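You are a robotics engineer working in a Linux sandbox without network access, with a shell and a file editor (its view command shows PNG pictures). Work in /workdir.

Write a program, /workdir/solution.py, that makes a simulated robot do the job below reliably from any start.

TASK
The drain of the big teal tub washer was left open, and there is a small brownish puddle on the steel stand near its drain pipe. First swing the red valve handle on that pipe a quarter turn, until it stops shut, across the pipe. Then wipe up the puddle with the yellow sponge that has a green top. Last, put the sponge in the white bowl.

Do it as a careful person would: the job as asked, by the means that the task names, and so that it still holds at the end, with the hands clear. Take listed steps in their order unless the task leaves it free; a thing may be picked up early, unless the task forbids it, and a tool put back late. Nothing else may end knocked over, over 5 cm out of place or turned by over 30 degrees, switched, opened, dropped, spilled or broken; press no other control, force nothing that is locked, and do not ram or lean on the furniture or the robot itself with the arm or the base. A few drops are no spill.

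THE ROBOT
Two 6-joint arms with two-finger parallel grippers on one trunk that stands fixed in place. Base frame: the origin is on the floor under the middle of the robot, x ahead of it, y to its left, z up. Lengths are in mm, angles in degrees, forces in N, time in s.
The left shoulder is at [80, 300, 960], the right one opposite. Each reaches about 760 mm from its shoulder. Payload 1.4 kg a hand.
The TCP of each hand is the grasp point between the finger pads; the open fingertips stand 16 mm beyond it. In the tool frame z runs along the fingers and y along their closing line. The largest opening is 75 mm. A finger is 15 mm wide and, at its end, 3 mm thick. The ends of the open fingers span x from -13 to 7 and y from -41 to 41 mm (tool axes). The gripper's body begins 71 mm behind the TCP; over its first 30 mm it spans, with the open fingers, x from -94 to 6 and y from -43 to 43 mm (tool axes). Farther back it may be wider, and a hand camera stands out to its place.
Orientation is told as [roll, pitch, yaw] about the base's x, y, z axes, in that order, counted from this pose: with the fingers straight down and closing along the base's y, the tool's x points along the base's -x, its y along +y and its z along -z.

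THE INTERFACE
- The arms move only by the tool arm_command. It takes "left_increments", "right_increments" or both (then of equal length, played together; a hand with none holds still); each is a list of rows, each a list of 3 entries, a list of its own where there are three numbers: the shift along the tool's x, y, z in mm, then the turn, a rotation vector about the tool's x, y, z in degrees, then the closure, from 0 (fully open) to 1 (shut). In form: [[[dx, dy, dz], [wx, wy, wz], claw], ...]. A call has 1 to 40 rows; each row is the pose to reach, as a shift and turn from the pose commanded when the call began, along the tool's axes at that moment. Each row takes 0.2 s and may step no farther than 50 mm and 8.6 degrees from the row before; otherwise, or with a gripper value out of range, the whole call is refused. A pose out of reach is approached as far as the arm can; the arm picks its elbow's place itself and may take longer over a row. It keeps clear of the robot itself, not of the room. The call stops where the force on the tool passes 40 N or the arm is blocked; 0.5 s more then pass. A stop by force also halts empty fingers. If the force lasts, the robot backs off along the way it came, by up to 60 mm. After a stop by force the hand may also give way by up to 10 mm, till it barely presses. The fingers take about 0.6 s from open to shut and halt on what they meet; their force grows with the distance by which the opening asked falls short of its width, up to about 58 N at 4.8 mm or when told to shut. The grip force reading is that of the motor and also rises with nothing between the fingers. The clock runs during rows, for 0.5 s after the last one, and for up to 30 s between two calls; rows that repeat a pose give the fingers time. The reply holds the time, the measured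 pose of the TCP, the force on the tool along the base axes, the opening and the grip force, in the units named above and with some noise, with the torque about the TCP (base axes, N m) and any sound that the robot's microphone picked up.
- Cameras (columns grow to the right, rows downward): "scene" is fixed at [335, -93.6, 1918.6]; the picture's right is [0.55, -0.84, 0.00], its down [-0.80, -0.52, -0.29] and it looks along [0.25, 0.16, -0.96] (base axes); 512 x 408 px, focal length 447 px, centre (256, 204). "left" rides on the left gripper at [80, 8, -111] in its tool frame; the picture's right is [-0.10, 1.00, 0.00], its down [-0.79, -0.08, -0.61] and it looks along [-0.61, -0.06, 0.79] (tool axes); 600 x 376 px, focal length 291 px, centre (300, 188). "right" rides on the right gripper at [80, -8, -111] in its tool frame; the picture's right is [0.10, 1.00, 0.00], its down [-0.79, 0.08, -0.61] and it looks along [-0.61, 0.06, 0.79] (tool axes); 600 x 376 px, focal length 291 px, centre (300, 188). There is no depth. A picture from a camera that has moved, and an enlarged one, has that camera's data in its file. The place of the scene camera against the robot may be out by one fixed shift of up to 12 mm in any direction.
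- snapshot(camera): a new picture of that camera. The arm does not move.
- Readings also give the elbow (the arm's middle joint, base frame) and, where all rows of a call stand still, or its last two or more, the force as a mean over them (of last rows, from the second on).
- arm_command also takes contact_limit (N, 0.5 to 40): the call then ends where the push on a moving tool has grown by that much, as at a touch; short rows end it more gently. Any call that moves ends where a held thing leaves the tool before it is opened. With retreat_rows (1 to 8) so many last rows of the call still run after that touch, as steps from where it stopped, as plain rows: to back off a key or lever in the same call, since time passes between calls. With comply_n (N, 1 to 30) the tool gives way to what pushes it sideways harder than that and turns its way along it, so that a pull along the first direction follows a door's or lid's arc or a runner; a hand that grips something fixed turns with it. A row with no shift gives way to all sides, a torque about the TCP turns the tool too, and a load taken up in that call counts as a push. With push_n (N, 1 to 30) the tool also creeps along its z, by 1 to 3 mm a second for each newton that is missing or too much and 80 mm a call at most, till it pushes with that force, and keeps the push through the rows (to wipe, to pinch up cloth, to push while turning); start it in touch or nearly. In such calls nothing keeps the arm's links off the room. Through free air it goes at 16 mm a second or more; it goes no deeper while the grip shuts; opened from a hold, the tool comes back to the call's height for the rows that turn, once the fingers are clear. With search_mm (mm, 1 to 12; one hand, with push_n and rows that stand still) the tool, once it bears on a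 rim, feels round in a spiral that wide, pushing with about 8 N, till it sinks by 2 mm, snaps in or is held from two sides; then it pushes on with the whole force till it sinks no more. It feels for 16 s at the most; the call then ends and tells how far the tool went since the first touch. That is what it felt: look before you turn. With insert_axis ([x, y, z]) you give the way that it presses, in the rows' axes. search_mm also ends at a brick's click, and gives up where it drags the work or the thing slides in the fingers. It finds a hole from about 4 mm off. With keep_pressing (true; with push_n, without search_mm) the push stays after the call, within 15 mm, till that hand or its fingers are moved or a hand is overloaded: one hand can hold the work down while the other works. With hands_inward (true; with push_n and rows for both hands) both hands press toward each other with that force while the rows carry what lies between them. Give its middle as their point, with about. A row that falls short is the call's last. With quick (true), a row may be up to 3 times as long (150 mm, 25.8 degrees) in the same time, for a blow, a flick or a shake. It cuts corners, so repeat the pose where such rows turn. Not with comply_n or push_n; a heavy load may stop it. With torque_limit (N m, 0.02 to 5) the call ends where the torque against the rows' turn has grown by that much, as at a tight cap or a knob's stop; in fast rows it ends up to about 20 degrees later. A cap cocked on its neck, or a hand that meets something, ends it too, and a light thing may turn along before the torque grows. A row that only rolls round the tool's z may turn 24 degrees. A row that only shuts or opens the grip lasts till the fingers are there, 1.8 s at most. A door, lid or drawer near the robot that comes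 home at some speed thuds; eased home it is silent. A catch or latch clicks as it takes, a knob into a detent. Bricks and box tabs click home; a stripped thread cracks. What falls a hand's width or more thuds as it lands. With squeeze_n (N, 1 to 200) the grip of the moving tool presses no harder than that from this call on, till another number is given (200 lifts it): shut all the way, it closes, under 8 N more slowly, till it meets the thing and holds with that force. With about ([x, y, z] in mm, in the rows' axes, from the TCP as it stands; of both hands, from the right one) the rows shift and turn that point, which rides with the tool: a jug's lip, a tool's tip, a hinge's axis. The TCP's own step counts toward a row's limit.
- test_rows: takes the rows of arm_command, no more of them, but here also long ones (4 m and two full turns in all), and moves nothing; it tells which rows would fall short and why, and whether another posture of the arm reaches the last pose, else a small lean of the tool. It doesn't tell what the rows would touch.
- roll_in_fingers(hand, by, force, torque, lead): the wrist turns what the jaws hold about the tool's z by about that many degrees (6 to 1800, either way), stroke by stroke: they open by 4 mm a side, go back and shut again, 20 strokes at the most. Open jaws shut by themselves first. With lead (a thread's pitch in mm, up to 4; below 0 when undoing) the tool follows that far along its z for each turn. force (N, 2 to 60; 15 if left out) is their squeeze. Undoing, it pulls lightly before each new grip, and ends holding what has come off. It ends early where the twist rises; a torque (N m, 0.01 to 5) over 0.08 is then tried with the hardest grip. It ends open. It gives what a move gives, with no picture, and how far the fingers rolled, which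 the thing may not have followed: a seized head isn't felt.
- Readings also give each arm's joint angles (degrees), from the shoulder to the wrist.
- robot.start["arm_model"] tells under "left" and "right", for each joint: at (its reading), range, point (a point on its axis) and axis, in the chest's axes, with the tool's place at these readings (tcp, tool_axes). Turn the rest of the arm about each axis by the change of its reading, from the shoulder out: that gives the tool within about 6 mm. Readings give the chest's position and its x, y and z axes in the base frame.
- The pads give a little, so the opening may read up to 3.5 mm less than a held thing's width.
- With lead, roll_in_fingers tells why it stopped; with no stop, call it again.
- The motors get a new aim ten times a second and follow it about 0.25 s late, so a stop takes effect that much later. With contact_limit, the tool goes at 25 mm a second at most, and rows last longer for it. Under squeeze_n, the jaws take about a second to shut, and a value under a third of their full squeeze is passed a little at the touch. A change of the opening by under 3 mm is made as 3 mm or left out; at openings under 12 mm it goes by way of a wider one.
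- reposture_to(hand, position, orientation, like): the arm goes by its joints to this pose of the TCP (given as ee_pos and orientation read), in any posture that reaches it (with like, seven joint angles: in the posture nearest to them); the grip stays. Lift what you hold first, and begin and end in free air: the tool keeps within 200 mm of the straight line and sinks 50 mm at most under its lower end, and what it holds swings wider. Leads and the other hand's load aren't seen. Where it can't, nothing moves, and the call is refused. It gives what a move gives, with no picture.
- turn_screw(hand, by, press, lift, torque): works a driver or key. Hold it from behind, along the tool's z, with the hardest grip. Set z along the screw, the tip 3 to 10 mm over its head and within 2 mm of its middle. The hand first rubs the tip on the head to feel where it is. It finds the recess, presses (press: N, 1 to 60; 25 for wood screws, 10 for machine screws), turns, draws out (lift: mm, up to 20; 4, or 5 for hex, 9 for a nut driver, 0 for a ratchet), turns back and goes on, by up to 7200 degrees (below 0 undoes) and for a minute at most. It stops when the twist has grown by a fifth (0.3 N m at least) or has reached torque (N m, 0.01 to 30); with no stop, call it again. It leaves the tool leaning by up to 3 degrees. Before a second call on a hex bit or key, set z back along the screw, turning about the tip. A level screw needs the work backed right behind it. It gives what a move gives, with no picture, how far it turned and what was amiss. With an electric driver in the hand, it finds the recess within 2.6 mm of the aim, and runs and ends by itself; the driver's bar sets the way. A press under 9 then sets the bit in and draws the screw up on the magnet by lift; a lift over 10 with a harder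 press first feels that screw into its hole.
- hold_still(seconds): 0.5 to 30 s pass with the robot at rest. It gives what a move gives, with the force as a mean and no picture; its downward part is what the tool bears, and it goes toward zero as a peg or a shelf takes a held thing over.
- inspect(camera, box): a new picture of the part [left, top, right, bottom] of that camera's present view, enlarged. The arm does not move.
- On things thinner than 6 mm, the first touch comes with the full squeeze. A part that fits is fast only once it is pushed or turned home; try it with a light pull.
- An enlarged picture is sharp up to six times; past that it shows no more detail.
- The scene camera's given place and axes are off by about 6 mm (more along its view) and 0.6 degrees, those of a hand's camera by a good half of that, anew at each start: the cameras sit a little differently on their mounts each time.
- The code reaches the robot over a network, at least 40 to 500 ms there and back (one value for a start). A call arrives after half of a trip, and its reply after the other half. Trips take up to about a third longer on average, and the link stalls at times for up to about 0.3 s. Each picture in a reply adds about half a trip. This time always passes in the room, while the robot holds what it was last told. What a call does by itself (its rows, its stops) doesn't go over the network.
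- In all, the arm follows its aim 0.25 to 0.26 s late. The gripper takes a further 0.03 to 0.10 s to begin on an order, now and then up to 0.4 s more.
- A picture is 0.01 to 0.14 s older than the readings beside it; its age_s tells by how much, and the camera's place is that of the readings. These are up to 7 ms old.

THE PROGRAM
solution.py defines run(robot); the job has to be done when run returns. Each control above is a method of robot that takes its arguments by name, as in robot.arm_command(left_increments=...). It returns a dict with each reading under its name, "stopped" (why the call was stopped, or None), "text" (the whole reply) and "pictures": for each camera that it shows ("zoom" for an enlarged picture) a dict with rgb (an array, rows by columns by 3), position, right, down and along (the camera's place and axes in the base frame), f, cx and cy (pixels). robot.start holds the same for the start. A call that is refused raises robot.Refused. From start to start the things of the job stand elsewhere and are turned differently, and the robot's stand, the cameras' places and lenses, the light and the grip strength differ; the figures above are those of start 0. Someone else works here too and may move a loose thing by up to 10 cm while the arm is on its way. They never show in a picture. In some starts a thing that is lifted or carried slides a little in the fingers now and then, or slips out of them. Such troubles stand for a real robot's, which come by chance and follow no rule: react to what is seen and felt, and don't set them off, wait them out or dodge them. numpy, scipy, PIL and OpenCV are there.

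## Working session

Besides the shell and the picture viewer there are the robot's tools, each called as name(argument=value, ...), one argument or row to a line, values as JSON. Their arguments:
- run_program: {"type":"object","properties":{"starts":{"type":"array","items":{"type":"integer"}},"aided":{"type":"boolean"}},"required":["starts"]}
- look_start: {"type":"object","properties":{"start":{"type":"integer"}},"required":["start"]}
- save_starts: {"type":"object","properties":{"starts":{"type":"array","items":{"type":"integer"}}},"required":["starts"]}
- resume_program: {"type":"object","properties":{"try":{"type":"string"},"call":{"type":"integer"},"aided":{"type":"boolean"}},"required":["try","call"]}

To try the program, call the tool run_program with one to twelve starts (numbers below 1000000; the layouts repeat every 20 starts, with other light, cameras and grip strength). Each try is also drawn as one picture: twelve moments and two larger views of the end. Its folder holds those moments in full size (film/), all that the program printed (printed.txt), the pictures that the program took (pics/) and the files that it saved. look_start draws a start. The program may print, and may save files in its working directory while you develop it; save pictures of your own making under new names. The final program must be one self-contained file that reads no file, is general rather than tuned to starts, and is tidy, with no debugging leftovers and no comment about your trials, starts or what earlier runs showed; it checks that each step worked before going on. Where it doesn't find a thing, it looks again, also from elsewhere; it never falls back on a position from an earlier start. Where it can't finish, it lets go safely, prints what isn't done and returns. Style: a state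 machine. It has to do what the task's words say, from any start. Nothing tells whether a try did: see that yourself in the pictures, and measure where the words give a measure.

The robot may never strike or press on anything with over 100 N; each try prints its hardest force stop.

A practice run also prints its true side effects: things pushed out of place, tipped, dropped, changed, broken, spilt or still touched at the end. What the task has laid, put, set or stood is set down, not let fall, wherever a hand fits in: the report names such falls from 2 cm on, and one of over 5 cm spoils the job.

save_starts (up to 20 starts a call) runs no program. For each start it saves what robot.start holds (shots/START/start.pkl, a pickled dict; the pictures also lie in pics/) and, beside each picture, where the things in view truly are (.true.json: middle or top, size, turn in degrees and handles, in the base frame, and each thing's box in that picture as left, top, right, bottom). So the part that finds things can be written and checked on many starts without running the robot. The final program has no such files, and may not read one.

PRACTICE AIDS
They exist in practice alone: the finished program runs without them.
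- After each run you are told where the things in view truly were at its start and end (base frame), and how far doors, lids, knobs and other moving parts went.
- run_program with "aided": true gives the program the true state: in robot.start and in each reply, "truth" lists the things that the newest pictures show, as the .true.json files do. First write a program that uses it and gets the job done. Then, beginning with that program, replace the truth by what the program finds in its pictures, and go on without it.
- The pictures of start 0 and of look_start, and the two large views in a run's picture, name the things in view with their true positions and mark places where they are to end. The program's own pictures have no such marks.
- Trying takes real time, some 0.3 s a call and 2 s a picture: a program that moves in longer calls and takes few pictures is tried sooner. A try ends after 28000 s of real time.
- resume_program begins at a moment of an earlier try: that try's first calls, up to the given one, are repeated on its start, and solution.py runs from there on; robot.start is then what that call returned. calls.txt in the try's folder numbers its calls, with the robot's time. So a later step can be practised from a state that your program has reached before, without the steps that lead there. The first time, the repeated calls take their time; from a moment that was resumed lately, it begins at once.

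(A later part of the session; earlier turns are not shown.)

View /workdir/shots/19/pics/000_scene.png

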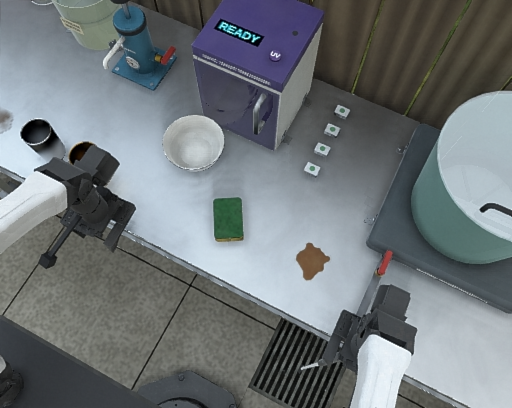

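```bash
cd /workdir && wc -l src/*.py && cat src/1_geom.py src/3_find.py
```

```text
  206 src/1_geom.py
  306 src/2_vision.py
  217 src/3_find.py
  146 src/4_arm.py
  264 src/5_plan.py
  457 src/6_job.py
 1596 total
"""Shut the washer's drain valve, wipe up the puddle and put the sponge in the bowl.

A state machine (Job) works through the steps. It keeps one estimate (Belief) of where the things
are and of how far the cameras and joints are off, refines it with every picture, and plans each
move against a model of the arm and of the furniture round the valve. Units: mm, degrees, N.
"""
import collections
import copy
import enum

import cv2
import numpy as np
from scipy.spatial.transform import Rotation

UP = np.array([0.0, 0.0, 1.0])


class Trouble(Exception):
    """A step cannot be carried on."""


# ---------------------------------------------------------------- geometry

def turn(axis, degrees):
    """Rotation matrices about the x, y or z axis (0, 1, 2)."""
    angle = np.radians(np.asarray(degrees, float))
    i, j = (axis + 1) % 3, (axis + 2) % 3
    matrix = np.zeros(angle.shape + (3, 3))
    matrix[..., axis, axis] = 1
    matrix[..., i, i] = matrix[..., j, j] = np.cos(angle)
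    matrix[..., j, i] = np.sin(angle)
    matrix[..., i, j] = -np.sin(angle)
    return matrix


def from_rotvec(degrees):
    return Rotation.from_rotvec(degrees, degrees=True).as_matrix()


def to_rotvec(matrix):
    return Rotation.from_matrix(matrix).as_rotvec(degrees=True)


def attitude(heading, tilt, roll=0.0):
    """Tool axes with the fingers tilted from straight down toward the heading, then rolled."""
    return turn(2, heading) @ turn(1, 180 - np.asarray(tilt, float)) @ turn(2, roll)


def way(heading):
    """Level unit vectors with these headings."""
    return turn(2, heading)[..., 0]


def bearing(vector):
    return np.degrees(np.arctan2(vector[..., 1], vector[..., 0]))


def wrap(degrees, period=360):
    return (degrees + period / 2) % period - period / 2


def length(vectors):
    return np.linalg.norm(vectors, axis=-1)


def grid(*values):
    """All combinations of the values, as one flat array for each."""
    return [axis.ravel() for axis in np.meshgrid(*[np.asarray(v, float) for v in values], indexing="ij")]


OUTWARD = way(np.concatenate([quarter + np.linspace(0, 90, 4) for quarter in (0, 90, 180, 270)]))


def slab(x0, x1, half_width, z0, z1, radius):
    """Lower and upper corner points, facing OUTWARD, of a slab whose upright edges are rounded."""
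    centres = np.repeat([[x1 - radius, half_width - radius, 0], [x0 + radius, half_width - radius, 0],
                         [x0 + radius, radius - half_width, 0], [x1 - radius, radius - half_width, 0]], 4, 0)
    ring = centres + radius * OUTWARD
    return np.vstack([ring + z0 * UP, ring + z1 * UP])


def polyline(corners, spacing):
    """Evenly spaced points along a line through the corners."""
    corners = np.asarray(corners, float)
    run = np.r_[0, np.cumsum(length(np.diff(corners[:, :3], axis=0)))]
    marks = np.linspace(0, run[-1], int(np.ceil(run[-1] / spacing)) + 1)
    return np.stack([np.interp(marks, run, column) for column in corners.T], -1)


# ---------------------------------------------------------------- the arms

SIDES = {"left": 1, "right": -1}
JOINT_RANGE = np.array([[-145, 145], [-85, 115], [14, 172], [-86, 86], [-86, 86], [-114, 114]], float)
SHOULDER_OFFSET, UPPER_ARM, FOREARM, FOREARM_OFFSET, WRIST_LINK = 20.0, 264.0, 245.0, 60.0, 74.0
WRIST_MOTOR, WRIST_TO_TCP = np.array([-56.0, 0.0, 62.0]), np.array([44.0, 0.0, 166.5])
TUCKED = np.array([-30.0, 125.0, 40.0, 0.0, 0.0])
LOOKOUT = np.array([0.0, 85.0, 75.0, 0.0, 0.0])
SWIVEL, SHOULDER = np.eye(6)[:2]
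WIDEST = 75.0
# A finger's end as its own camera sees it; y counts outward from the pad.
FINGER_OUTLINE = np.array([[7, 13, -20], [7, 5, -8], [7, 3.3, 0], [7, 2, 10], [7, 0, 11], [-10, 0, 11],
                           [-19.5, 0, 0], [-32, 0, -20]])


def arm_root(side):
    return np.array([60.0, 300.0 * SIDES[side], 960.0])


def radius_of(points, side):
    """Level distance from an arm's root."""
    return length((points - arm_root(side))[..., :2])


def chain(side, q):
    """Elbow, wrist, TCP and tool axes for joint angles q."""
    q = np.asarray(q, float)
    axes = turn(2, q[..., 0])
    shoulder = arm_root(side) + axes[..., 0] * SHOULDER_OFFSET
    axes = axes @ turn(1, q[..., 1])
    elbow = shoulder + axes[..., 2] * UPPER_ARM
    axes = axes @ turn(1, q[..., 2])
    wrist = elbow + axes @ [-FOREARM_OFFSET, 0, FOREARM]
    axes = axes @ turn(1, q[..., 3])
    hand = wrist + axes[..., 2] * WRIST_LINK
    axes = axes @ turn(0, q[..., 4]) @ turn(2, q[..., 5])
    return elbow, wrist, hand + axes @ WRIST_TO_TCP, axes


def forward(side, q):
    return chain(side, q)[2:]


def inverse(side, tcp, axes):
    """Joint angles for tool poses, and the reach to spare (below 0: the pose cannot be taken)."""
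    hand = tcp - axes @ WRIST_TO_TCP - arm_root(side)
    swing = bearing(hand)
    local = turn(2, -swing) @ axes
    pitch = np.arctan2(local[..., 0, 2], local[..., 2, 2]) % (2 * np.pi)
    out = length(hand[..., :2]) - SHOULDER_OFFSET - WRIST_LINK * np.sin(pitch)
    up = hand[..., 2] - WRIST_LINK * np.cos(pitch)
    span, forearm = np.hypot(out, up), np.hypot(FOREARM, FOREARM_OFFSET)
    bend = np.arccos(np.clip((span ** 2 - UPPER_ARM ** 2 - forearm ** 2) / (2 * UPPER_ARM * forearm), -1, 1))
    shoulder = np.arctan2(out, up) - np.arctan2(forearm * np.sin(bend), UPPER_ARM + forearm * np.cos(bend))
    elbow = bend + np.arctan2(FOREARM_OFFSET, FOREARM)
    angles = [shoulder, elbow, pitch - shoulder - elbow, -np.arcsin(np.clip(local[..., 1, 2], -1, 1)),
              np.arctan2(local[..., 1, 0], local[..., 1, 1])]
    q = np.stack([swing] + [np.degrees(angle) for angle in angles], -1)
    to_limit = np.minimum(q - JOINT_RANGE[:, 0], JOINT_RANGE[:, 1] - q).min(-1)
    return q, np.minimum(UPPER_ARM + forearm - span, 3 * to_limit)


def shifted(side, q, shift):
    """Joint angles that hold the tool so much to one side, tipped as little as the arm's reach allows."""
    tcp, axes = forward(side, q)
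    tips = turn(2, q[0]) @ turn(1, sorted(np.arange(-20, 20.1, 0.5), key=abs)) @ turn(2, -q[0])
    moved, spare = inverse(side, tcp + shift, tips @ axes)
    return moved[np.minimum(spare, 4).argmax()]


def finger_edges(opening, sign):
    """The straight outer, straight inner and slanted edges of one finger in the tool frame."""
    outer = np.array([[7, 2.5, 16], [7, 5, 0], [7, 12, -15], [7, 25, -35], [7, 26, -55]], float)
    inner = np.array([[7, 0, 16], [7, 0, -55]], float)
    slanted = np.array([[-5, 0, 16], [-21, 0, 0], [-43, 0, -24], [-65, 0, -40], [-92, 0, -46]], float)
    return [(edge + [0, opening / 2, 0]) * [1, sign, 1] for edge in (outer, inner, slanted)]


def hand_spheres(opening):
    """Spheres (x, y, z, radius) that cover the hand, in the tool frame."""
    points = []
    for sign in (1, -1):
        outer, _, slanted = finger_edges(opening, sign)
        back = [[7, sign * (opening / 2 + 26), -45], [-92, sign * (opening / 2 + 26), -50]]
        points += [polyline(outer, 9), polyline(slanted, 14), polyline(back, 25)]
    points += [polyline([[7, -43, z], [7, 43, z], [-92, 43, z], [-92, -43, z], [7, -43, z]], 18) for z in (-52, -76)]
    points = np.vstack(points)
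    bulk = [[-44, 0, -95, 30], [-44, 0, -125, 30], [-80, 0, -90, 20], [-44, 0, -165, 48], [84, 0, -117, 17]]
    return np.vstack([np.c_[points, np.zeros(len(points))], bulk, polyline([[-10, 0, -118, 7], [70, 0, -118, 7]], 14)])


def arm_spheres(side, q, opening, extra=None):
    """Centres (base frame) and radii of spheres that cover the hand, its load, the wrist's motor and the forearm."""
    elbow, wrist, tcp, axes = chain(side, q)
    spheres = hand_spheres(opening) if extra is None else np.vstack([hand_spheres(opening), extra])
    hand = tcp[..., None, :] + spheres[:, :3] @ np.swapaxes(axes, -1, -2)
    forearm = wrist[..., None, :] + (elbow - wrist)[..., None, :] * np.linspace(0, 1, 6)[:, None]
    motor = wrist + turn(2, q[..., 0]) @ turn(1, q[..., 1:4].sum(-1)) @ WRIST_MOTOR
    return np.concatenate([hand, motor[..., None, :], forearm], -2), np.r_[spheres[:, 3], np.full(7, 45.0)]


# ---------------------------------------------------------------- shapes of the things

# Heights count from the stand's top.
SPONGE, LAYERS = np.array([94.0, 64.0, 32.0]), ("green", "yellow")
HANDLE_HEIGHT, HANDLE_TAIL, HANDLE_REACH, HANDLE_HALF = 62.0, 7.5, 44.5, 5.7
SHUT = -90.0
PIPE_HEIGHT, PIPE_RADIUS, PIPE_LENGTH = 32.0, 10.0, 185.0
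BOWL_RIM, BOWL_FLOOR, BOWL_HEIGHT = 70.0, 37.0, 56.0
RIM = (BOWL_RIM + 1.5) * way(np.arange(0, 360, 3.0))
SHAPES = {
    "red": slab(-HANDLE_TAIL, HANDLE_REACH, HANDLE_HALF, HANDLE_HEIGHT - 5.4, HANDLE_HEIGHT + 5.4, 3),
    "green": slab(-47, 47, 32, 26, 30.5, 8.5),
    "yellow": slab(-47, 47, 32, 0.5, 26, 8.5),
}


# ---------------------------------------------------------------- finding the things

def within_reach(points):
    return np.min([radius_of(points, side) for side in SIDES], 0) < 860


def footprint(outline):
    """Middle, length, width and heading of the smallest rectangle round points on a level plane."""
    middle, (a, b), angle = cv2.minAreaRect(np.float32(outline[:, :2]))
    return np.array(middle), max(a, b), min(a, b), angle if a >= b else angle + 90


def spot_valve(belief, view):
    """Pivot, handle heading and pipe heading of a red bar that sits on a pipe, or None."""
    camera, best, best_score = belief.camera(view), None, 0.2
    swings = np.arange(0, 360, 1.0)
    run = np.linspace(-150, -25, 40)
    for outline in view.patches("red", 20):
        flat = camera.at_height(outline, belief.top + HANDLE_HEIGHT)
        middle, long, wide, heading = footprint(flat)
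        if not (40 < long < 80 and wide < 30 and within_reach(flat.mean(0))):
            continue
        for handle in (heading, heading + 180):
            pivot = middle - way(handle)[:2] * (HANDLE_REACH - HANDLE_TAIL) / 2
            pipes = swings[abs(wrap(swings - handle - 45)) < 65]
            score = np.zeros(len(pipes))
            for sign in (1, -1):
                flank = np.c_[run, 0 * run + sign * PIPE_RADIUS, 0 * run]
                lines = flank @ np.swapaxes(turn(2, pipes), 1, 2) + np.r_[pivot, belief.top + PIPE_HEIGHT]
                evidence, shown = view.edge_evidence(camera.project(lines))
                score += (evidence * shown).mean(1) / 2
            # Beyond the valve the pipe ends in the washer's dark plinth.
            pipe = pipes[score.argmax()]
            probes = np.array([[[x, y, z] for y in range(-90, 31, 10)] for x, z in ((75, 60), (-60, 0))], float)
            pixels = camera.project(probes @ turn(2, pipe).T + np.r_[pivot, belief.top])
            plinth, steel = np.median(view.sample(view.rgb.mean(2), pixels), 1)
            if score.max() > best_score and plinth < 0.85 * steel:
                best, best_score = (pivot, handle, pipe), score.max()
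    return best


def spot_sponges(belief, room, view):
    """Middles and headings of the green or yellow patches on the stand that may be the sponge, the largest first."""
    camera, found = belief.camera(view), []
    for outline in view.patches("green", 60) + view.patches("yellow", 60):
        flat = camera.at_height(outline, belief.top + SPONGE[2])
        middle, long, wide, heading = footprint(flat)
        fits = abs(long - SPONGE[0]) < 35 and wide > 18 and area_of(flat) > 0.6 * long * wide
        if fits and room.on_stand(flat.mean(0)):
            found.append((area_of(flat), *middle, heading))
    return [np.array(entry[1:]) for entry in sorted(found, reverse=True)]


def shows_load(belief, view, load):
    """Whether a hand's picture shows the sides and the foot of the held sponge where the grasp has them."""
    expected = belief.camera(view, in_tool_frame=True).project(load[:, :3])
    for outline in view.patches("yellow", 1500):
        (left, foot), right = outline.min(0) - expected.min(0), outline[:, 0].max() - expected[:, 0].max()
        # The patch may run on into its mirror image in the steel, and on one side into a yellowish background.
        if max(left, -right, min(-left, right), foot * SPONGE[2] / belief.sponge_size[2]) < 38:
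            return True
    return False


def spot_spills(belief, room, view, smallest):
    """Outlines (base frame) of the brownish patches on the stand near the pipe, the largest first."""
    camera, found = belief.camera(view), []
    for outline in view.patches("brown", 6):
        flat = camera.at_height(outline, belief.top)
        x, y, _ = room.local(flat.mean(0))
        near_pipe = room.on_stand(flat.mean(0)) and 25 < abs(y) and np.hypot(x, y) < 330
        if near_pipe and smallest < area_of(flat) < 15000 and view.sees(outline).mean() > 0.5:
            found.append(flat)
    return sorted(found, key=area_of, reverse=True)


def square(middle, half, step):
    """A level grid of places round a middle."""
    x, y = grid(*[np.arange(-half, half + 0.1, step)] * 2)
    return middle + np.c_[x, y, 0 * x]


def rim_scores(camera, view, centres, width, least_shown):
    """How clearly and evenly the bowl's rim, a dark line of about this width, shows round each centre."""
    step = max(1.2, width * camera.focal / length(centres.mean(0) - camera.position))
    grey = cv2.GaussianBlur(np.log(view.rgb[..., 0] + 10), (0, 0), 0.4 * step)
    scores, washed_out = [], np.log(247 / view.gain[0] + 10)
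    for part in np.array_split(centres, 1 + len(centres) // 4000):
        pixels, arcs = camera.project(part[:, None] + RIM), (len(part), -1, 5)
        along = np.roll(pixels, -1, 1) - np.roll(pixels, 1, 1)
        across = along[..., ::-1] * [step, -step] / (length(along)[..., None] + 1e-9)
        before, on, behind = [view.sample(grey, pixels + k * across).reshape(arcs) for k in (-1, 0, 1)]
        contrast = np.maximum(((before + behind) / 2 - on).mean(2), 0) + 0.2 * abs((before - behind).mean(2))
        evidence = contrast / (contrast + 0.015 + np.minimum(before.std(2), behind.std(2)))
        shown = view.sees(pixels).reshape(arcs).all(2) & (on.mean(2) < washed_out)
        weights = shown / np.maximum(shown.sum(1, keepdims=True), 1)
        mean = (weights * evidence).sum(1)
        spread = np.sqrt((weights * (evidence - mean[:, None]) ** 2).sum(1))
        scores.append((mean - spread) * np.minimum(1, shown.mean(1) / least_shown))
    return np.concatenate(scores)


def bowl_candidates(belief, room, view, count=3):
    """The places on the stand that look most like the bowl."""
    centres = square(room.world([100, 250, BOWL_HEIGHT]), 520, 4.0)
    centres = centres[room.on_stand(centres, 25) & within_reach(centres)]
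    scores = rim_scores(belief.camera(view), view, centres, 5, 0.7)
    for _ in range(count):
        best = centres[scores.argmax()]
        yield best
        scores[length(centres - best) < 60] = -1


def spot_bowl(belief, view, around, least_shown):
    """Middle of the rim of a white bowl close to a place, or None; about this share of the rim has to show."""
    camera = belief.camera(view)
    for half, step, width in ((30, 2.0, 3), (6, 0.8, 2.5)):
        centres = square(around, half, step)
        scores = rim_scores(camera, view, centres, width, least_shown)
        around = centres[scores.argmax()]
    pixels = camera.project(around + 0.85 * RIM - 8 * UP)
    shown = view.sees(pixels)
    if not shown.any():
        return None
    wall = np.percentile(view.sample(view.rgb, pixels)[shown], 75, axis=0)
    is_white = np.ptp(wall) < 0.25 * wall.max() and wall.mean() > 0.45 * np.median(view.rgb[view.hidden == 0])
    spot_bowl.last = (round(float(scores.max()), 2), wall, np.median(view.rgb[view.hidden == 0]), round(shown.mean(), 2))  # DEV
    return around if scores.max() > 0.36 and is_white else None


# ---------------------------------------------------------------- what the arms must keep clear of

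def box_distance(points, low, high):
    off = np.abs(points - (np.add(low, high) / 2)) - np.subtract(high, low) / 2
    return length(np.maximum(off, 0)) + np.minimum(off.max(-1), 0)


def drum_distance(points, centre, radius, height):
    side, above = length(points[..., :2] - centre[:2]) - radius, points[..., 2] - height
    return np.hypot(np.maximum(side, 0), np.maximum(above, 0)) + np.minimum(np.maximum(side, above), 0)


def rod_distance(points, start, end, radius):
    line = np.subtract(end, start, dtype=float)
    share = np.clip((points - start) @ line / (line @ line), 0, 1)
    return length(points - start - share[..., None] * line) - radius


class Room:
    """The work place in its own frame: origin on the stand under the valve, x along the pipe to the tub."""

    FRONT, BACK = -160.0, 410.0
    STAND = ([FRONT, -700, -40], [BACK, 1300, 0])
    # Keep-out zones: the washer's plinth, the cabinet and its handle, the tablets, the pump, the beakers.
    ZONES = [([52, -292, 0], [BACK, 50, 62]), ([168, 322, 0], [BACK, 528, 290]), ([128, 345, 90], [170, 378, 225]),
             ([150, 213, 0], [BACK, 247, 15]), ([150, 590, 0], [BACK, 1000, 340]), ([-106, 644, 0], [-34, 846, 100])]
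    TUB = (np.array([217.0, -120.0]), 155.0, 320.0)

    def __init__(self, belief, heading):
        self.belief, self.heading = belief, heading
        self.bowl_stands = self.sponge_lies = False

    @property
    def handle_angle(self):
        """0 with the valve handle along the pipe, SHUT with it across."""
        return wrap(self.belief["valve"][2] - self.heading)

    def local(self, points):
        return (points - self.belief.place("valve")) @ turn(2, self.heading)

    def world(self, points):
        return np.asarray(points, float) @ turn(2, self.heading).T + self.belief.place("valve")

    def on_stand(self, points, margin=0.0):
        """Whether these places lie over the free part of the stand's top."""
        flat = self.local(points) * [1, 1, 0]
        free = (flat[..., 0] > self.FRONT + margin) & (flat[..., 0] < self.BACK - margin)
        for low, high in self.ZONES:
            free &= box_distance(flat + UP, low, high) > margin
        return free

    def distances(self, points, skip=()):
        """Distance to the nearest obstacle; skip may name the stand, handle, sponge and the bowl's inside."""
        local = self.local(points)
        found = [box_distance(local, *zone) for zone in self.ZONES] + [drum_distance(local, *self.TUB)]
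        bend, ends = [-PIPE_LENGTH, 0, PIPE_HEIGHT], ([50, 0, PIPE_HEIGHT], [-PIPE_LENGTH, 0, -200])
        found += [rod_distance(local, bend, end, PIPE_RADIUS) for end in ends]
        found.append(rod_distance(local, [0, 0, PIPE_HEIGHT], [0, 0, HANDLE_HEIGHT - 12], 10))
        if "stand" not in skip:
            found.append(box_distance(local, *self.STAND))
        if "handle" not in skip:
            tip = HANDLE_REACH * way(self.handle_angle)
            found.append(rod_distance(local, HANDLE_HEIGHT * UP, tip + HANDLE_HEIGHT * UP, 7))
        if self.bowl_stands:
            found.append(bowl_distance(points - self.belief.place("bowl"), hollow="inside" in skip))
        if self.sponge_lies and "sponge" not in skip:
            size = self.belief.sponge_size
            from_middle = (points - self.belief.place("sponge", size[2] / 2)) @ turn(2, self.belief["sponge"][2])
            found.append(box_distance(from_middle, -size / 2, size / 2))
        return np.min(found, 0)

    def gaps(self, side, q, opening, load=None, skip=()):
        """Clearance of each sphere of the arm."""
        centres, radii = arm_spheres(side, q, opening, load)
        return self.distances(centres, skip) - radii


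def bowl_distance(points, hollow):
    """Distance to a bowl that stands at the origin."""
    if not hollow:
        radius = np.interp(points[..., 2], [0, BOWL_HEIGHT], [50, BOWL_RIM + 1])
        return drum_distance(points, np.zeros(2), radius, BOWL_HEIGHT)
    section = np.stack([length(points[..., :2]), 0 * points[..., 0], points[..., 2]], -1)
    wall = [[0, 0, 3], [BOWL_FLOOR, 0, 4], [56, 0, 24], [BOWL_RIM - 1, 0, BOWL_HEIGHT - 2]]
    return np.min([rod_distance(section, a, b, 2.5) for a, b in zip(wall, wall[1:])], 0)
```

```bash
cd /workdir && cat dev/t_dec.py; cat dev/t_all.py; cat dev/ed.py; cat dev/b.sh
```

```text
exec(open('dev/lay.py').read().split("if __name__")[0])
src=open('src/3_find.py').read();a=src.index('def spot_valve');b=src.index('def spot_sponges')
code=src[a:b].replace("            if score.max() > best_score","            ALL.append((pivot,score.max(),plinth/steel,long,wide,wrap(pipe-handle)))\n            if score.max() > best_score")
exec(code);np.set_printoptions(precision=2)
true,false=[],[]
files=[(int(d[6:]),d+'/pics/000_scene.png') for d in glob.glob('shots/*')]+[(int(d.split('start')[1]),sorted(glob.glob(d+'/pics/*_scene.png'))[k]) for r in('022','028','031') for d in glob.glob('runs/%s_*'%r) for k in(1,-1)]
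from PIL import Image
for s,f in files:
    T,troom,_,b=layout(s%20);j=json.load(open(f[:-4]+'.json'));j['rgb']=np.array(Image.open(f).convert('RGB'));v=View(j,'scene');B=Belief();ALL=[]
    spot_valve(B,v)
    t=[x for x in ALL if length(x[0]-T['valve'][:2])<60]
    if t:true.append((s,*max(t,key=lambda x:x[1])[1:]))
    false+=[(s,*x[1:],*troom.local(np.r_[x[0],862])[:2]) for x in ALL if length(x[0]-T['valve'][:2])>=60]
t=np.array(true);f=np.array(false);print(len(t),len(f));print('true, lowest score\n',t[np.argsort(t[:,1])[:8]]);print('true, palest plinth\n',t[np.argsort(-t[:,2])[:5]]);print('long',t[:,3].min(),t[:,3].max(),'wide',t[:,4].min(),t[:,4].max());print('false\n',f[np.argsort(-f[:,1])[:14]])
exec(open('dev/lay.py').read().split("if __name__")[0])
class Rb:pass
res=collections.Counter()
for d in sorted(glob.glob('shots/*'),key=lambda s:int(s[6:])):
    s=int(d[6:]);T,troom,_,b=layout(s%20);r=Rb();r.start=pickle.load(open(d+'/start.pkl','rb'));B=Belief();v=View(r.start['pictures']['scene'],'scene');cam=B.camera(v)
    for side in SIDES:
        a=Arm(r,side,B);C,R=arm_spheres(side,a.q,75)
        for p,rr in zip(cam.project(C),(R+10)*cam.focal/cam.depth(C)):cv2.circle(v.hidden,(int(p[0]),int(p[1])),int(rr),1,-1)
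    def vis(p,rad):return v.sees(cam.project(np.vstack([p,p+rad*way(np.arange(0,360,30))]))).all()
    def note(n,ok,seen):
        res[n,'ok' if ok else 'MISS' if seen else 'hidden']+=1
        if seen and not ok:print(s,n,'missed')
    f=spot_valve(B,v);ok=f is not None and length(f[0]-T['valve'][:2])<45 and abs(wrap(f[2]-troom.heading))<5
    note('valve',ok,vis(T.place('valve',62),50) and vis(troom.world([-90,0,32]),40))
    if f is not None and not ok:print(s,'valve wrong',f,T['valve'])
    if not ok:continue
    B.restart('valve',[*f[0],f[1]]);room=Room(B,f[2])
    c=spot_sponges(B,room,v);note('sponge',bool(c) and length(c[0][:2]-T['sponge'][:2])<45,vis(T.place('sponge',32),55))
    c=spot_spills(B,room,v,200);note('puddle',bool(c) and length(c[0].mean(0)-T.place('puddle'))<50,vis(T.place('puddle'),45))
    if len(c)>1:print(s,'spills',[(room.local(p.mean(0))[:2],round(area_of(p))) for p in c])
    note('bowl',any(length(c[:2]-b)<45 for c in bowl_candidates(B,room,v)),vis(T.place('bowl',56),72))
print(sorted(res.items()))
def sub(f,a,b):
    import glob
    f=glob.glob('/workdir/src/%s*'%f)[0];s=open(f).read();assert s.count(a)==1,(f,s.count(a),a);open(f,'w').write(s.replace(a,b))
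#!/bin/bash
cd /workdir; cat src/[1-6]*.py dev/hook.py ${1:+dev/$1.py} > solution.py; python -c "import ast;ast.parse(open('solution.py').read())"
```

```bash
cd /workdir && cat src/2_vision.py
```

```text
# ---------------------------------------------------------------- pictures

NORMALS = way(np.arange(0, 360, 15))[:, :2]


class Camera:
    """A pinhole camera. The columns of axes are the picture's right, its down and the view."""

    def __init__(self, position, axes, focal, centre):
        self.position, self.axes, self.focal, self.centre = position, axes, focal, centre

    def depth(self, points):
        return (points - self.position) @ self.axes[:, 2]

    def project(self, points):
        local = (points - self.position) @ self.axes
        return self.centre + self.focal * local[..., :2] / np.maximum(local[..., 2:], 5.0)

    def at_height(self, pixels, z):
        """Where the rays through these pixels meet a level plane; far away if they do not."""
        flat = (np.asarray(pixels, float) - self.centre) / self.focal
        rays = flat @ self.axes[:, :2].T + self.axes[:, 2]
        return self.position + rays * ((z - self.position[2]) / np.minimum(rays[..., 2:], -1e-3))


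class View:
    """One colour-balanced picture, with the camera data that came with it."""

    def __init__(self, picture, source, gain=None):
        self.source = source
        self.camera = Camera(np.array(picture["position"], float),
                             np.array([picture[k] for k in ("right", "down", "along")], float).T,
                             picture["f"], np.array([picture["cx"], picture["cy"]]) - 0.5)
        rgb = cv2.GaussianBlur(picture["rgb"].astype(np.float32), (0, 0), 0.6)
        if gain is None:
            # The gripper at the foot of a hand's picture is grey, as is most of the scene.
            cast = np.log((rgb if source == "scene" else rgb[-30:, 200:420]) + 3).reshape(-1, 3)
            gain = np.exp(np.median(cast - cast.mean(1, keepdims=True), 0)).astype(np.float32)
        self.gain, self.rgb = gain, rgb / gain
        self.hidden = np.zeros(rgb.shape[:2], np.uint8)
        self.hidden[[0, -1]] = self.hidden[:, [0, -1]] = 1
        self.q = self.opening = None

    def hide(self, pixels, margin):
        """Mark the convex hull of these pixels as covered by the robot."""
        hull = cv2.convexHull(np.clip(pixels, -5000, 5000).astype(np.int32))
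        cv2.fillConvexPoly(self.hidden, hull, 1)
        cv2.polylines(self.hidden, [hull], True, 1, int(2 * margin) + 1)

    def sample(self, image, pixels, outside=0):
        pixels = np.asarray(pixels, np.float32)
        rows = pixels.reshape(-1, pixels.shape[-2], 2)
        values = cv2.remap(image, rows, None, cv2.INTER_LINEAR, borderValue=(outside,) * 3)
        return values.reshape(pixels.shape[:-1] + image.shape[2:])

    def sees(self, pixels):
        return self.sample(self.hidden.astype(np.float32), pixels, 1) < 0.01

    def colour(self, name):
        """Which pixels surely have this colour, and how strongly each pixel has it."""
        r, g, b = cv2.split(self.rgb)
        warm, pale = np.log((r + 4) / (g + 4)), np.log((g + 4) / (b + 4))
        if name == "red":
            return (warm > 0.4) & (pale < 0.45 * warm) & (r > 45), r - g - np.maximum(g - b, 0)
        if name == "green":
            return (warm < -0.22) & (pale > 0.14) & (pale > -0.42 * warm) & (g > 25), g - r
        if name == "yellow":
            return (abs(warm - 0.08) < 0.2) & (pale > 0.4) & (g > 35), np.minimum(r, g) - b
        return (warm > 0.45 * pale) & (warm < 1.7 * pale) & (pale > 0.11) & (r > 25), r - b

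    def patches(self, name, smallest):
        """Outlines (in pixels) of the patches of one colour, traced where it has half its strength."""
        sure, strength = self.colour(name)
        count, labels, stats, _ = cv2.connectedComponentsWithStats(sure.astype(np.uint8))
        outlines, fine = [], 4
        for i in range(1, count):
            left, top, width, height, area = stats[i]
            if area < smallest:
                continue
            corner = np.maximum([left - 4, top - 4], 0)
            window = np.s_[corner[1]:top + height + 4, corner[0]:left + width + 4]
            core = labels[window] == i
            near = cv2.dilate(core.astype(np.uint8), np.ones((5, 5), np.uint8))
            level = np.median(strength[window][core]) / 2
            inside = cv2.resize(strength[window] * near, None, fx=fine, fy=fine) > level
            contours, _ = cv2.findContours(inside.astype(np.uint8), cv2.RETR_EXTERNAL, cv2.CHAIN_APPROX_NONE)
            if contours:
                outline = max(contours, key=cv2.contourArea)[:, 0]
                outlines.append((outline + 0.5) / fine - 0.5 + corner)
        return outlines

    def edge_evidence(self, lines, blur=0.8, strong=0.03):
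        """How well lines of pixels (..., n, 2) lie on edges, 0 to 1 for each point, and which points show."""
        grey = cv2.GaussianBlur(np.log(self.rgb.mean(2) + 10), (0, 0), blur)
        slope = self.sample(np.dstack(np.gradient(grey)[::-1]), lines)
        along = np.gradient(lines, axis=-2)
        along /= length(along)[..., None] + 1e-9
        across = abs(slope[..., 0] * along[..., 1] - slope[..., 1] * along[..., 0])
        lengthwise = abs((slope * along).sum(-1))
        return np.maximum(across - lengthwise, 0) / (across + strong), self.sees(lines)


def area_of(outline):
    return cv2.contourArea(np.float32(outline[:, :2]))


def extents(pixels):
    """How far a set of pixels reaches along each of NORMALS."""
    return (pixels @ NORMALS.T).max(0)


class Belief:
    """The places of the things together with the errors of cameras and joints (iterated Kalman filter)."""

    PRIORS = {
        "scene": ([0] * 6, [7, 7, 9, 0.5, 0.5, 0.5]),
        "left": ([0, 0.5, 0, 0, 0, 0], [0.7, 0.6, 0.8, 1, 0.8, 4]),
        "right": ([0, 0.5, 0, 0, 0, 0], [0.7, 0.6, 0.8, 1, 0.8, 4]),
        "left mount": ([0] * 6, [3.5, 3, 3.5, 0.35, 0.35, 0.35]),
        "right mount": ([0] * 6, [3.5, 3, 3.5, 0.35, 0.35, 0.35]),
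        "top": ([862], [7]),
        "valve": ([0, 0, 0], [50, 50, 20]),
        "sponge": ([0, 0, 0], [50, 50, 20]),
        "puddle": ([0, 0], [50, 50]),
        "bowl": ([0, 0], [50, 50]),
    }
    # The larger part of the joints' errors turns the hand but hardly shifts it: it comes in these patterns.
    JOINT_PATTERNS = np.array([[0, 2.35, -3.85, 5, 0, 0], [1.2, 0, 0, 0, 2.2, 0]])
    JOINT_PLAY = np.array([0.12, 0.12, 0.15, 0.22, 0.22, 0.35])

    def __init__(self):
        ends = np.cumsum([len(mean) for mean, _ in self.PRIORS.values()])
        self.part = {name: slice(end - len(self.PRIORS[name][0]), end) for name, end in zip(self.PRIORS, ends)}
        self.x, self.cov = np.zeros(ends[-1]), np.zeros((ends[-1], ends[-1]))
        for name in self.PRIORS:
            self.restart(name)
        self.shapes = dict(SHAPES)
        self.restart_sponge(None, 0)

    def __getitem__(self, name):
        return self.x[self.part[name]]

    @property
    def top(self):
        return self["top"][0]

    def place(self, name, height=0.0):
        return np.r_[self[name][:2], self.top + height]

    def loosen(self, name, spread):
        part = self.part[name]
        self.cov[part, part] += np.diag(np.square(spread))

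    def restart(self, name, rough=None):
        """Forget what was known of one part and begin again, from a rough value if there is one."""
        part, (mean, spread) = self.part[name], self.PRIORS[name]
        self.cov[part], self.cov[:, part] = 0, 0
        self.x[part] = mean if rough is None else rough
        self.loosen(name, spread)
        if name in SIDES:
            self.cov[part, part] += self.JOINT_PATTERNS.T @ self.JOINT_PATTERNS

    def restart_sponge(self, rough, roll):
        """Begin again with the sponge, rolled about its length: 0 is green side up, 90 either way is on its edge."""
        self.restart("sponge", rough)
        self.sponge_roll = turn(0, roll)
        long, wide, high = self.sponge_size = abs(self.sponge_roll @ SPONGE)
        self.sponge_edge = polyline(slab(-long / 2, long / 2, wide / 2, 0, 0, 8.5)[np.r_[:16, 0]], 14)
        for colour in LAYERS:
            self.shapes[colour] = (SHAPES[colour] - SPONGE[2] / 2 * UP) @ self.sponge_roll.T + high / 2 * UP

    def camera(self, view, x=None, in_tool_frame=False):
        """The camera of a view, with the estimated errors taken out."""
        x = self.x if x is None else x
        given = view.camera
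        if view.source == "scene":
            error = x[self.part["scene"]]
            return Camera(given.position + error[:3], from_rotvec(error[3:]) @ given.axes, given.focal, given.centre)
        error = x[self.part[view.source + " mount"]]
        tcp, axes = forward(view.source, view.q)
        position = (given.position - tcp) @ axes + error[:3]
        facing = from_rotvec(error[3:]) @ axes.T @ given.axes
        if not in_tool_frame:
            tcp, axes = forward(view.source, view.q + x[self.part[view.source]])
            position, facing = tcp + axes @ position, axes @ facing
        return Camera(position, facing, given.focal, given.centre)

    def corners(self, colour, x=None):
        """Corner points, in the base frame, of the part that has this colour."""
        x = self.x if x is None else x
        state = x[self.part[{"red": "valve", "brown": "puddle"}.get(colour, "sponge")]]
        yaw = state[2] if len(state) > 2 else 0.0
        return self.shapes[colour] @ turn(2, yaw).T + np.r_[state[:2], x[self.part["top"]]]

    def expected(self, view, colour, x=None):
        return self.camera(view, x).project(self.corners(colour, x))

    def plain_sides(self, view, colour):
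        """Along which of NORMALS a layer of the sponge ends in a face that is neither hidden nor seen at a glance."""
        camera, corners, pixels = self.camera(view), self.corners(colour), self.expected(view, colour)
        sight = camera.position - corners
        sight /= length(sight)[:, None]
        sight = sight @ turn(2, self["sponge"][2]) @ self.sponge_roll
        facing = (sight * np.tile(OUTWARD, (2, 1))).sum(1) > 0.25
        facing |= sight[:, 2] > 0.4 if colour == "green" else sight[:, 2] < -0.4
        if not facing.any():
            return np.zeros(len(NORMALS), bool)
        return extents(pixels) - extents(pixels[facing]) < 1.5 * camera.focal / camera.depth(corners).mean()

    def match(self, view, colour, outline):
        """Misfit between a seen outline and the part's shape, as a function of the state."""
        reach = outline @ NORMALS.T
        seen = reach.max(0)
        near_robot = cv2.dilate(view.hidden, np.ones((5, 5), np.uint8)).astype(np.float32)
        cut_off = view.sample(near_robot, outline, 1) > 0
        usable = ~((reach > seen - 0.5) & cut_off[:, None]).any(0)
        if colour in LAYERS:
            usable &= self.plain_sides(view, colour)
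        noise, bloat = (1.5, 0.5) if view.source != "scene" else (1.0, 0.7)
        common = 1 - 1 / np.sqrt(1 + usable.sum() * (bloat / noise) ** 2)

        def misfit(x):
            off = (extents(self.expected(view, colour, x)) - seen)[usable]
            return (off - common * off.mean()) / noise
        return misfit if usable.sum() >= 4 else None

    def absorb(self, misfits, tolerance=1.5):
        """Take measurements in, unless they do not fit; tells whether they did."""
        def residual(x):
            return np.concatenate([misfit(x) for misfit in misfits])
        x, prior = self.x.copy(), np.linalg.inv(self.cov)
        for _ in range(10):
            now = residual(x)
            slope = np.array([residual(x + step) - now for step in 0.02 * np.eye(len(x))]).T / 0.02
            weight = 1 / np.sqrt(1 + now ** 2)
            information = prior + slope.T @ (weight[:, None] * slope)
            step = np.linalg.solve(information, prior @ (self.x - x) - slope.T @ (weight * now))
            x += step
            if abs(step).max() < 0.05:
                break
        surprise = (x - self.x) @ prior @ (x - self.x)
        self.last = (np.abs(residual(x)).mean(), surprise)  # DEV
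        if np.abs(residual(x)).mean() > tolerance or surprise > 45:
            return False
        self.x, self.cov = x, np.linalg.inv(information)
        return True

    def nearest_patch(self, view, colour):
        """The outline nearest to the part's expected one, of those that the doubt in the estimate allows."""
        if self.camera(view).depth(self.corners(colour)).min() < 30:
            return None
        expected = self.expected(view, colour)
        steps = np.linalg.cholesky(self.cov).T
        doubts = [(self.expected(view, colour, self.x + step) - expected).mean(0) for step in steps]
        within = 30 + 3 * np.linalg.norm(doubts)
        size = area_of(cv2.convexHull(np.float32(expected))[:, 0])
        outlines = view.patches(colour, max(12, size * (0.04 if colour == "yellow" else 0.12)))
        gaps = [length(outline.mean(0) - expected.mean(0)) for outline in outlines]
        found = [(gap, i) for i, gap in enumerate(gaps)
                 if gap < within + 0.6 * np.sqrt(size) and area_of(outlines[i]) < 2.2 * size]
        return outlines[min(found)[1]] if found else None

    def observe(self, view, *colours):
        """Refine the estimate with one thing in a view; tells whether it is there as expected."""
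        outlines = {colour: self.nearest_patch(view, colour) for colour in colours}
        misfits = [self.match(view, colour, outline) for colour, outline in outlines.items() if outline is not None]
        misfits = [misfit for misfit in misfits if misfit]
        return (len(misfits) > 1 and self.absorb(misfits)) or any(self.absorb([misfit]) for misfit in misfits)

    def fit_sponge(self, view, rough, roll):
        """Fit the sponge afresh with this roll; tells by what share its drawn layers and the seen colours agree."""
        self.restart_sponge(rough, roll)
        self.observe(view, *LAYERS)
        drawn, seen = np.zeros((2,) + view.hidden.shape, np.uint8)
        eye = self.camera(view).position
        for label, colour in enumerate(sorted(LAYERS, key=lambda name: -length(self.corners(name).mean(0) - eye)), 1):
            cv2.fillConvexPoly(drawn, cv2.convexHull(np.int32(self.expected(view, colour).round())), label)
            seen[view.colour(colour)[0]] = label
        counted = (drawn + seen > 0) & (cv2.dilate(drawn, np.ones((81, 81), np.uint8)) > 0) & (view.hidden == 0)
        return (drawn == seen)[counted].sum() / max(counted.sum(), 1)

    def observe_bowl(self, view, centre):
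        """Take in the middle of the bowl's rim as it was found in a view."""
        pixel = self.camera(view).project(centre)
        noise = 1.5 * view.camera.focal / view.camera.depth(centre)

        def misfit(x):
            middle = np.r_[x[self.part["bowl"]], x[self.part["top"]] + BOWL_HEIGHT]
            return (self.camera(view, x).project(middle) - pixel) / noise
        self.restart("bowl", centre[:2])
        return self.absorb([misfit])

    def fit_fingers(self, views):
        """Find how a hand's camera sits from where the open fingers show in its pictures."""
        view, misfits = views[0], []
        shifts = np.stack(grid(np.arange(-14, 14.1, 0.5), np.arange(-14, 14.1, 0.5)), -1)
        for sign in (1, -1):
            edge = (polyline(FINGER_OUTLINE, 1.5) + [0, view.opening / 2, 0]) * [1, sign, 1]
            pixels = self.camera(view, in_tool_frame=True).project(edge)
            score = sum(other.edge_evidence(pixels + shifts[:, None], 0.5, 0.25)[0].mean(1) for other in views)
            middle = edge[edge[:, 2] > -5].mean(0)
            seen = self.camera(view, in_tool_frame=True).project(middle) + shifts[score.argmax()]
            misfits.append(lambda x, middle=middle, seen=seen: self.camera(view, x, True).project(middle) - seen)
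        return self.absorb(misfits)
```

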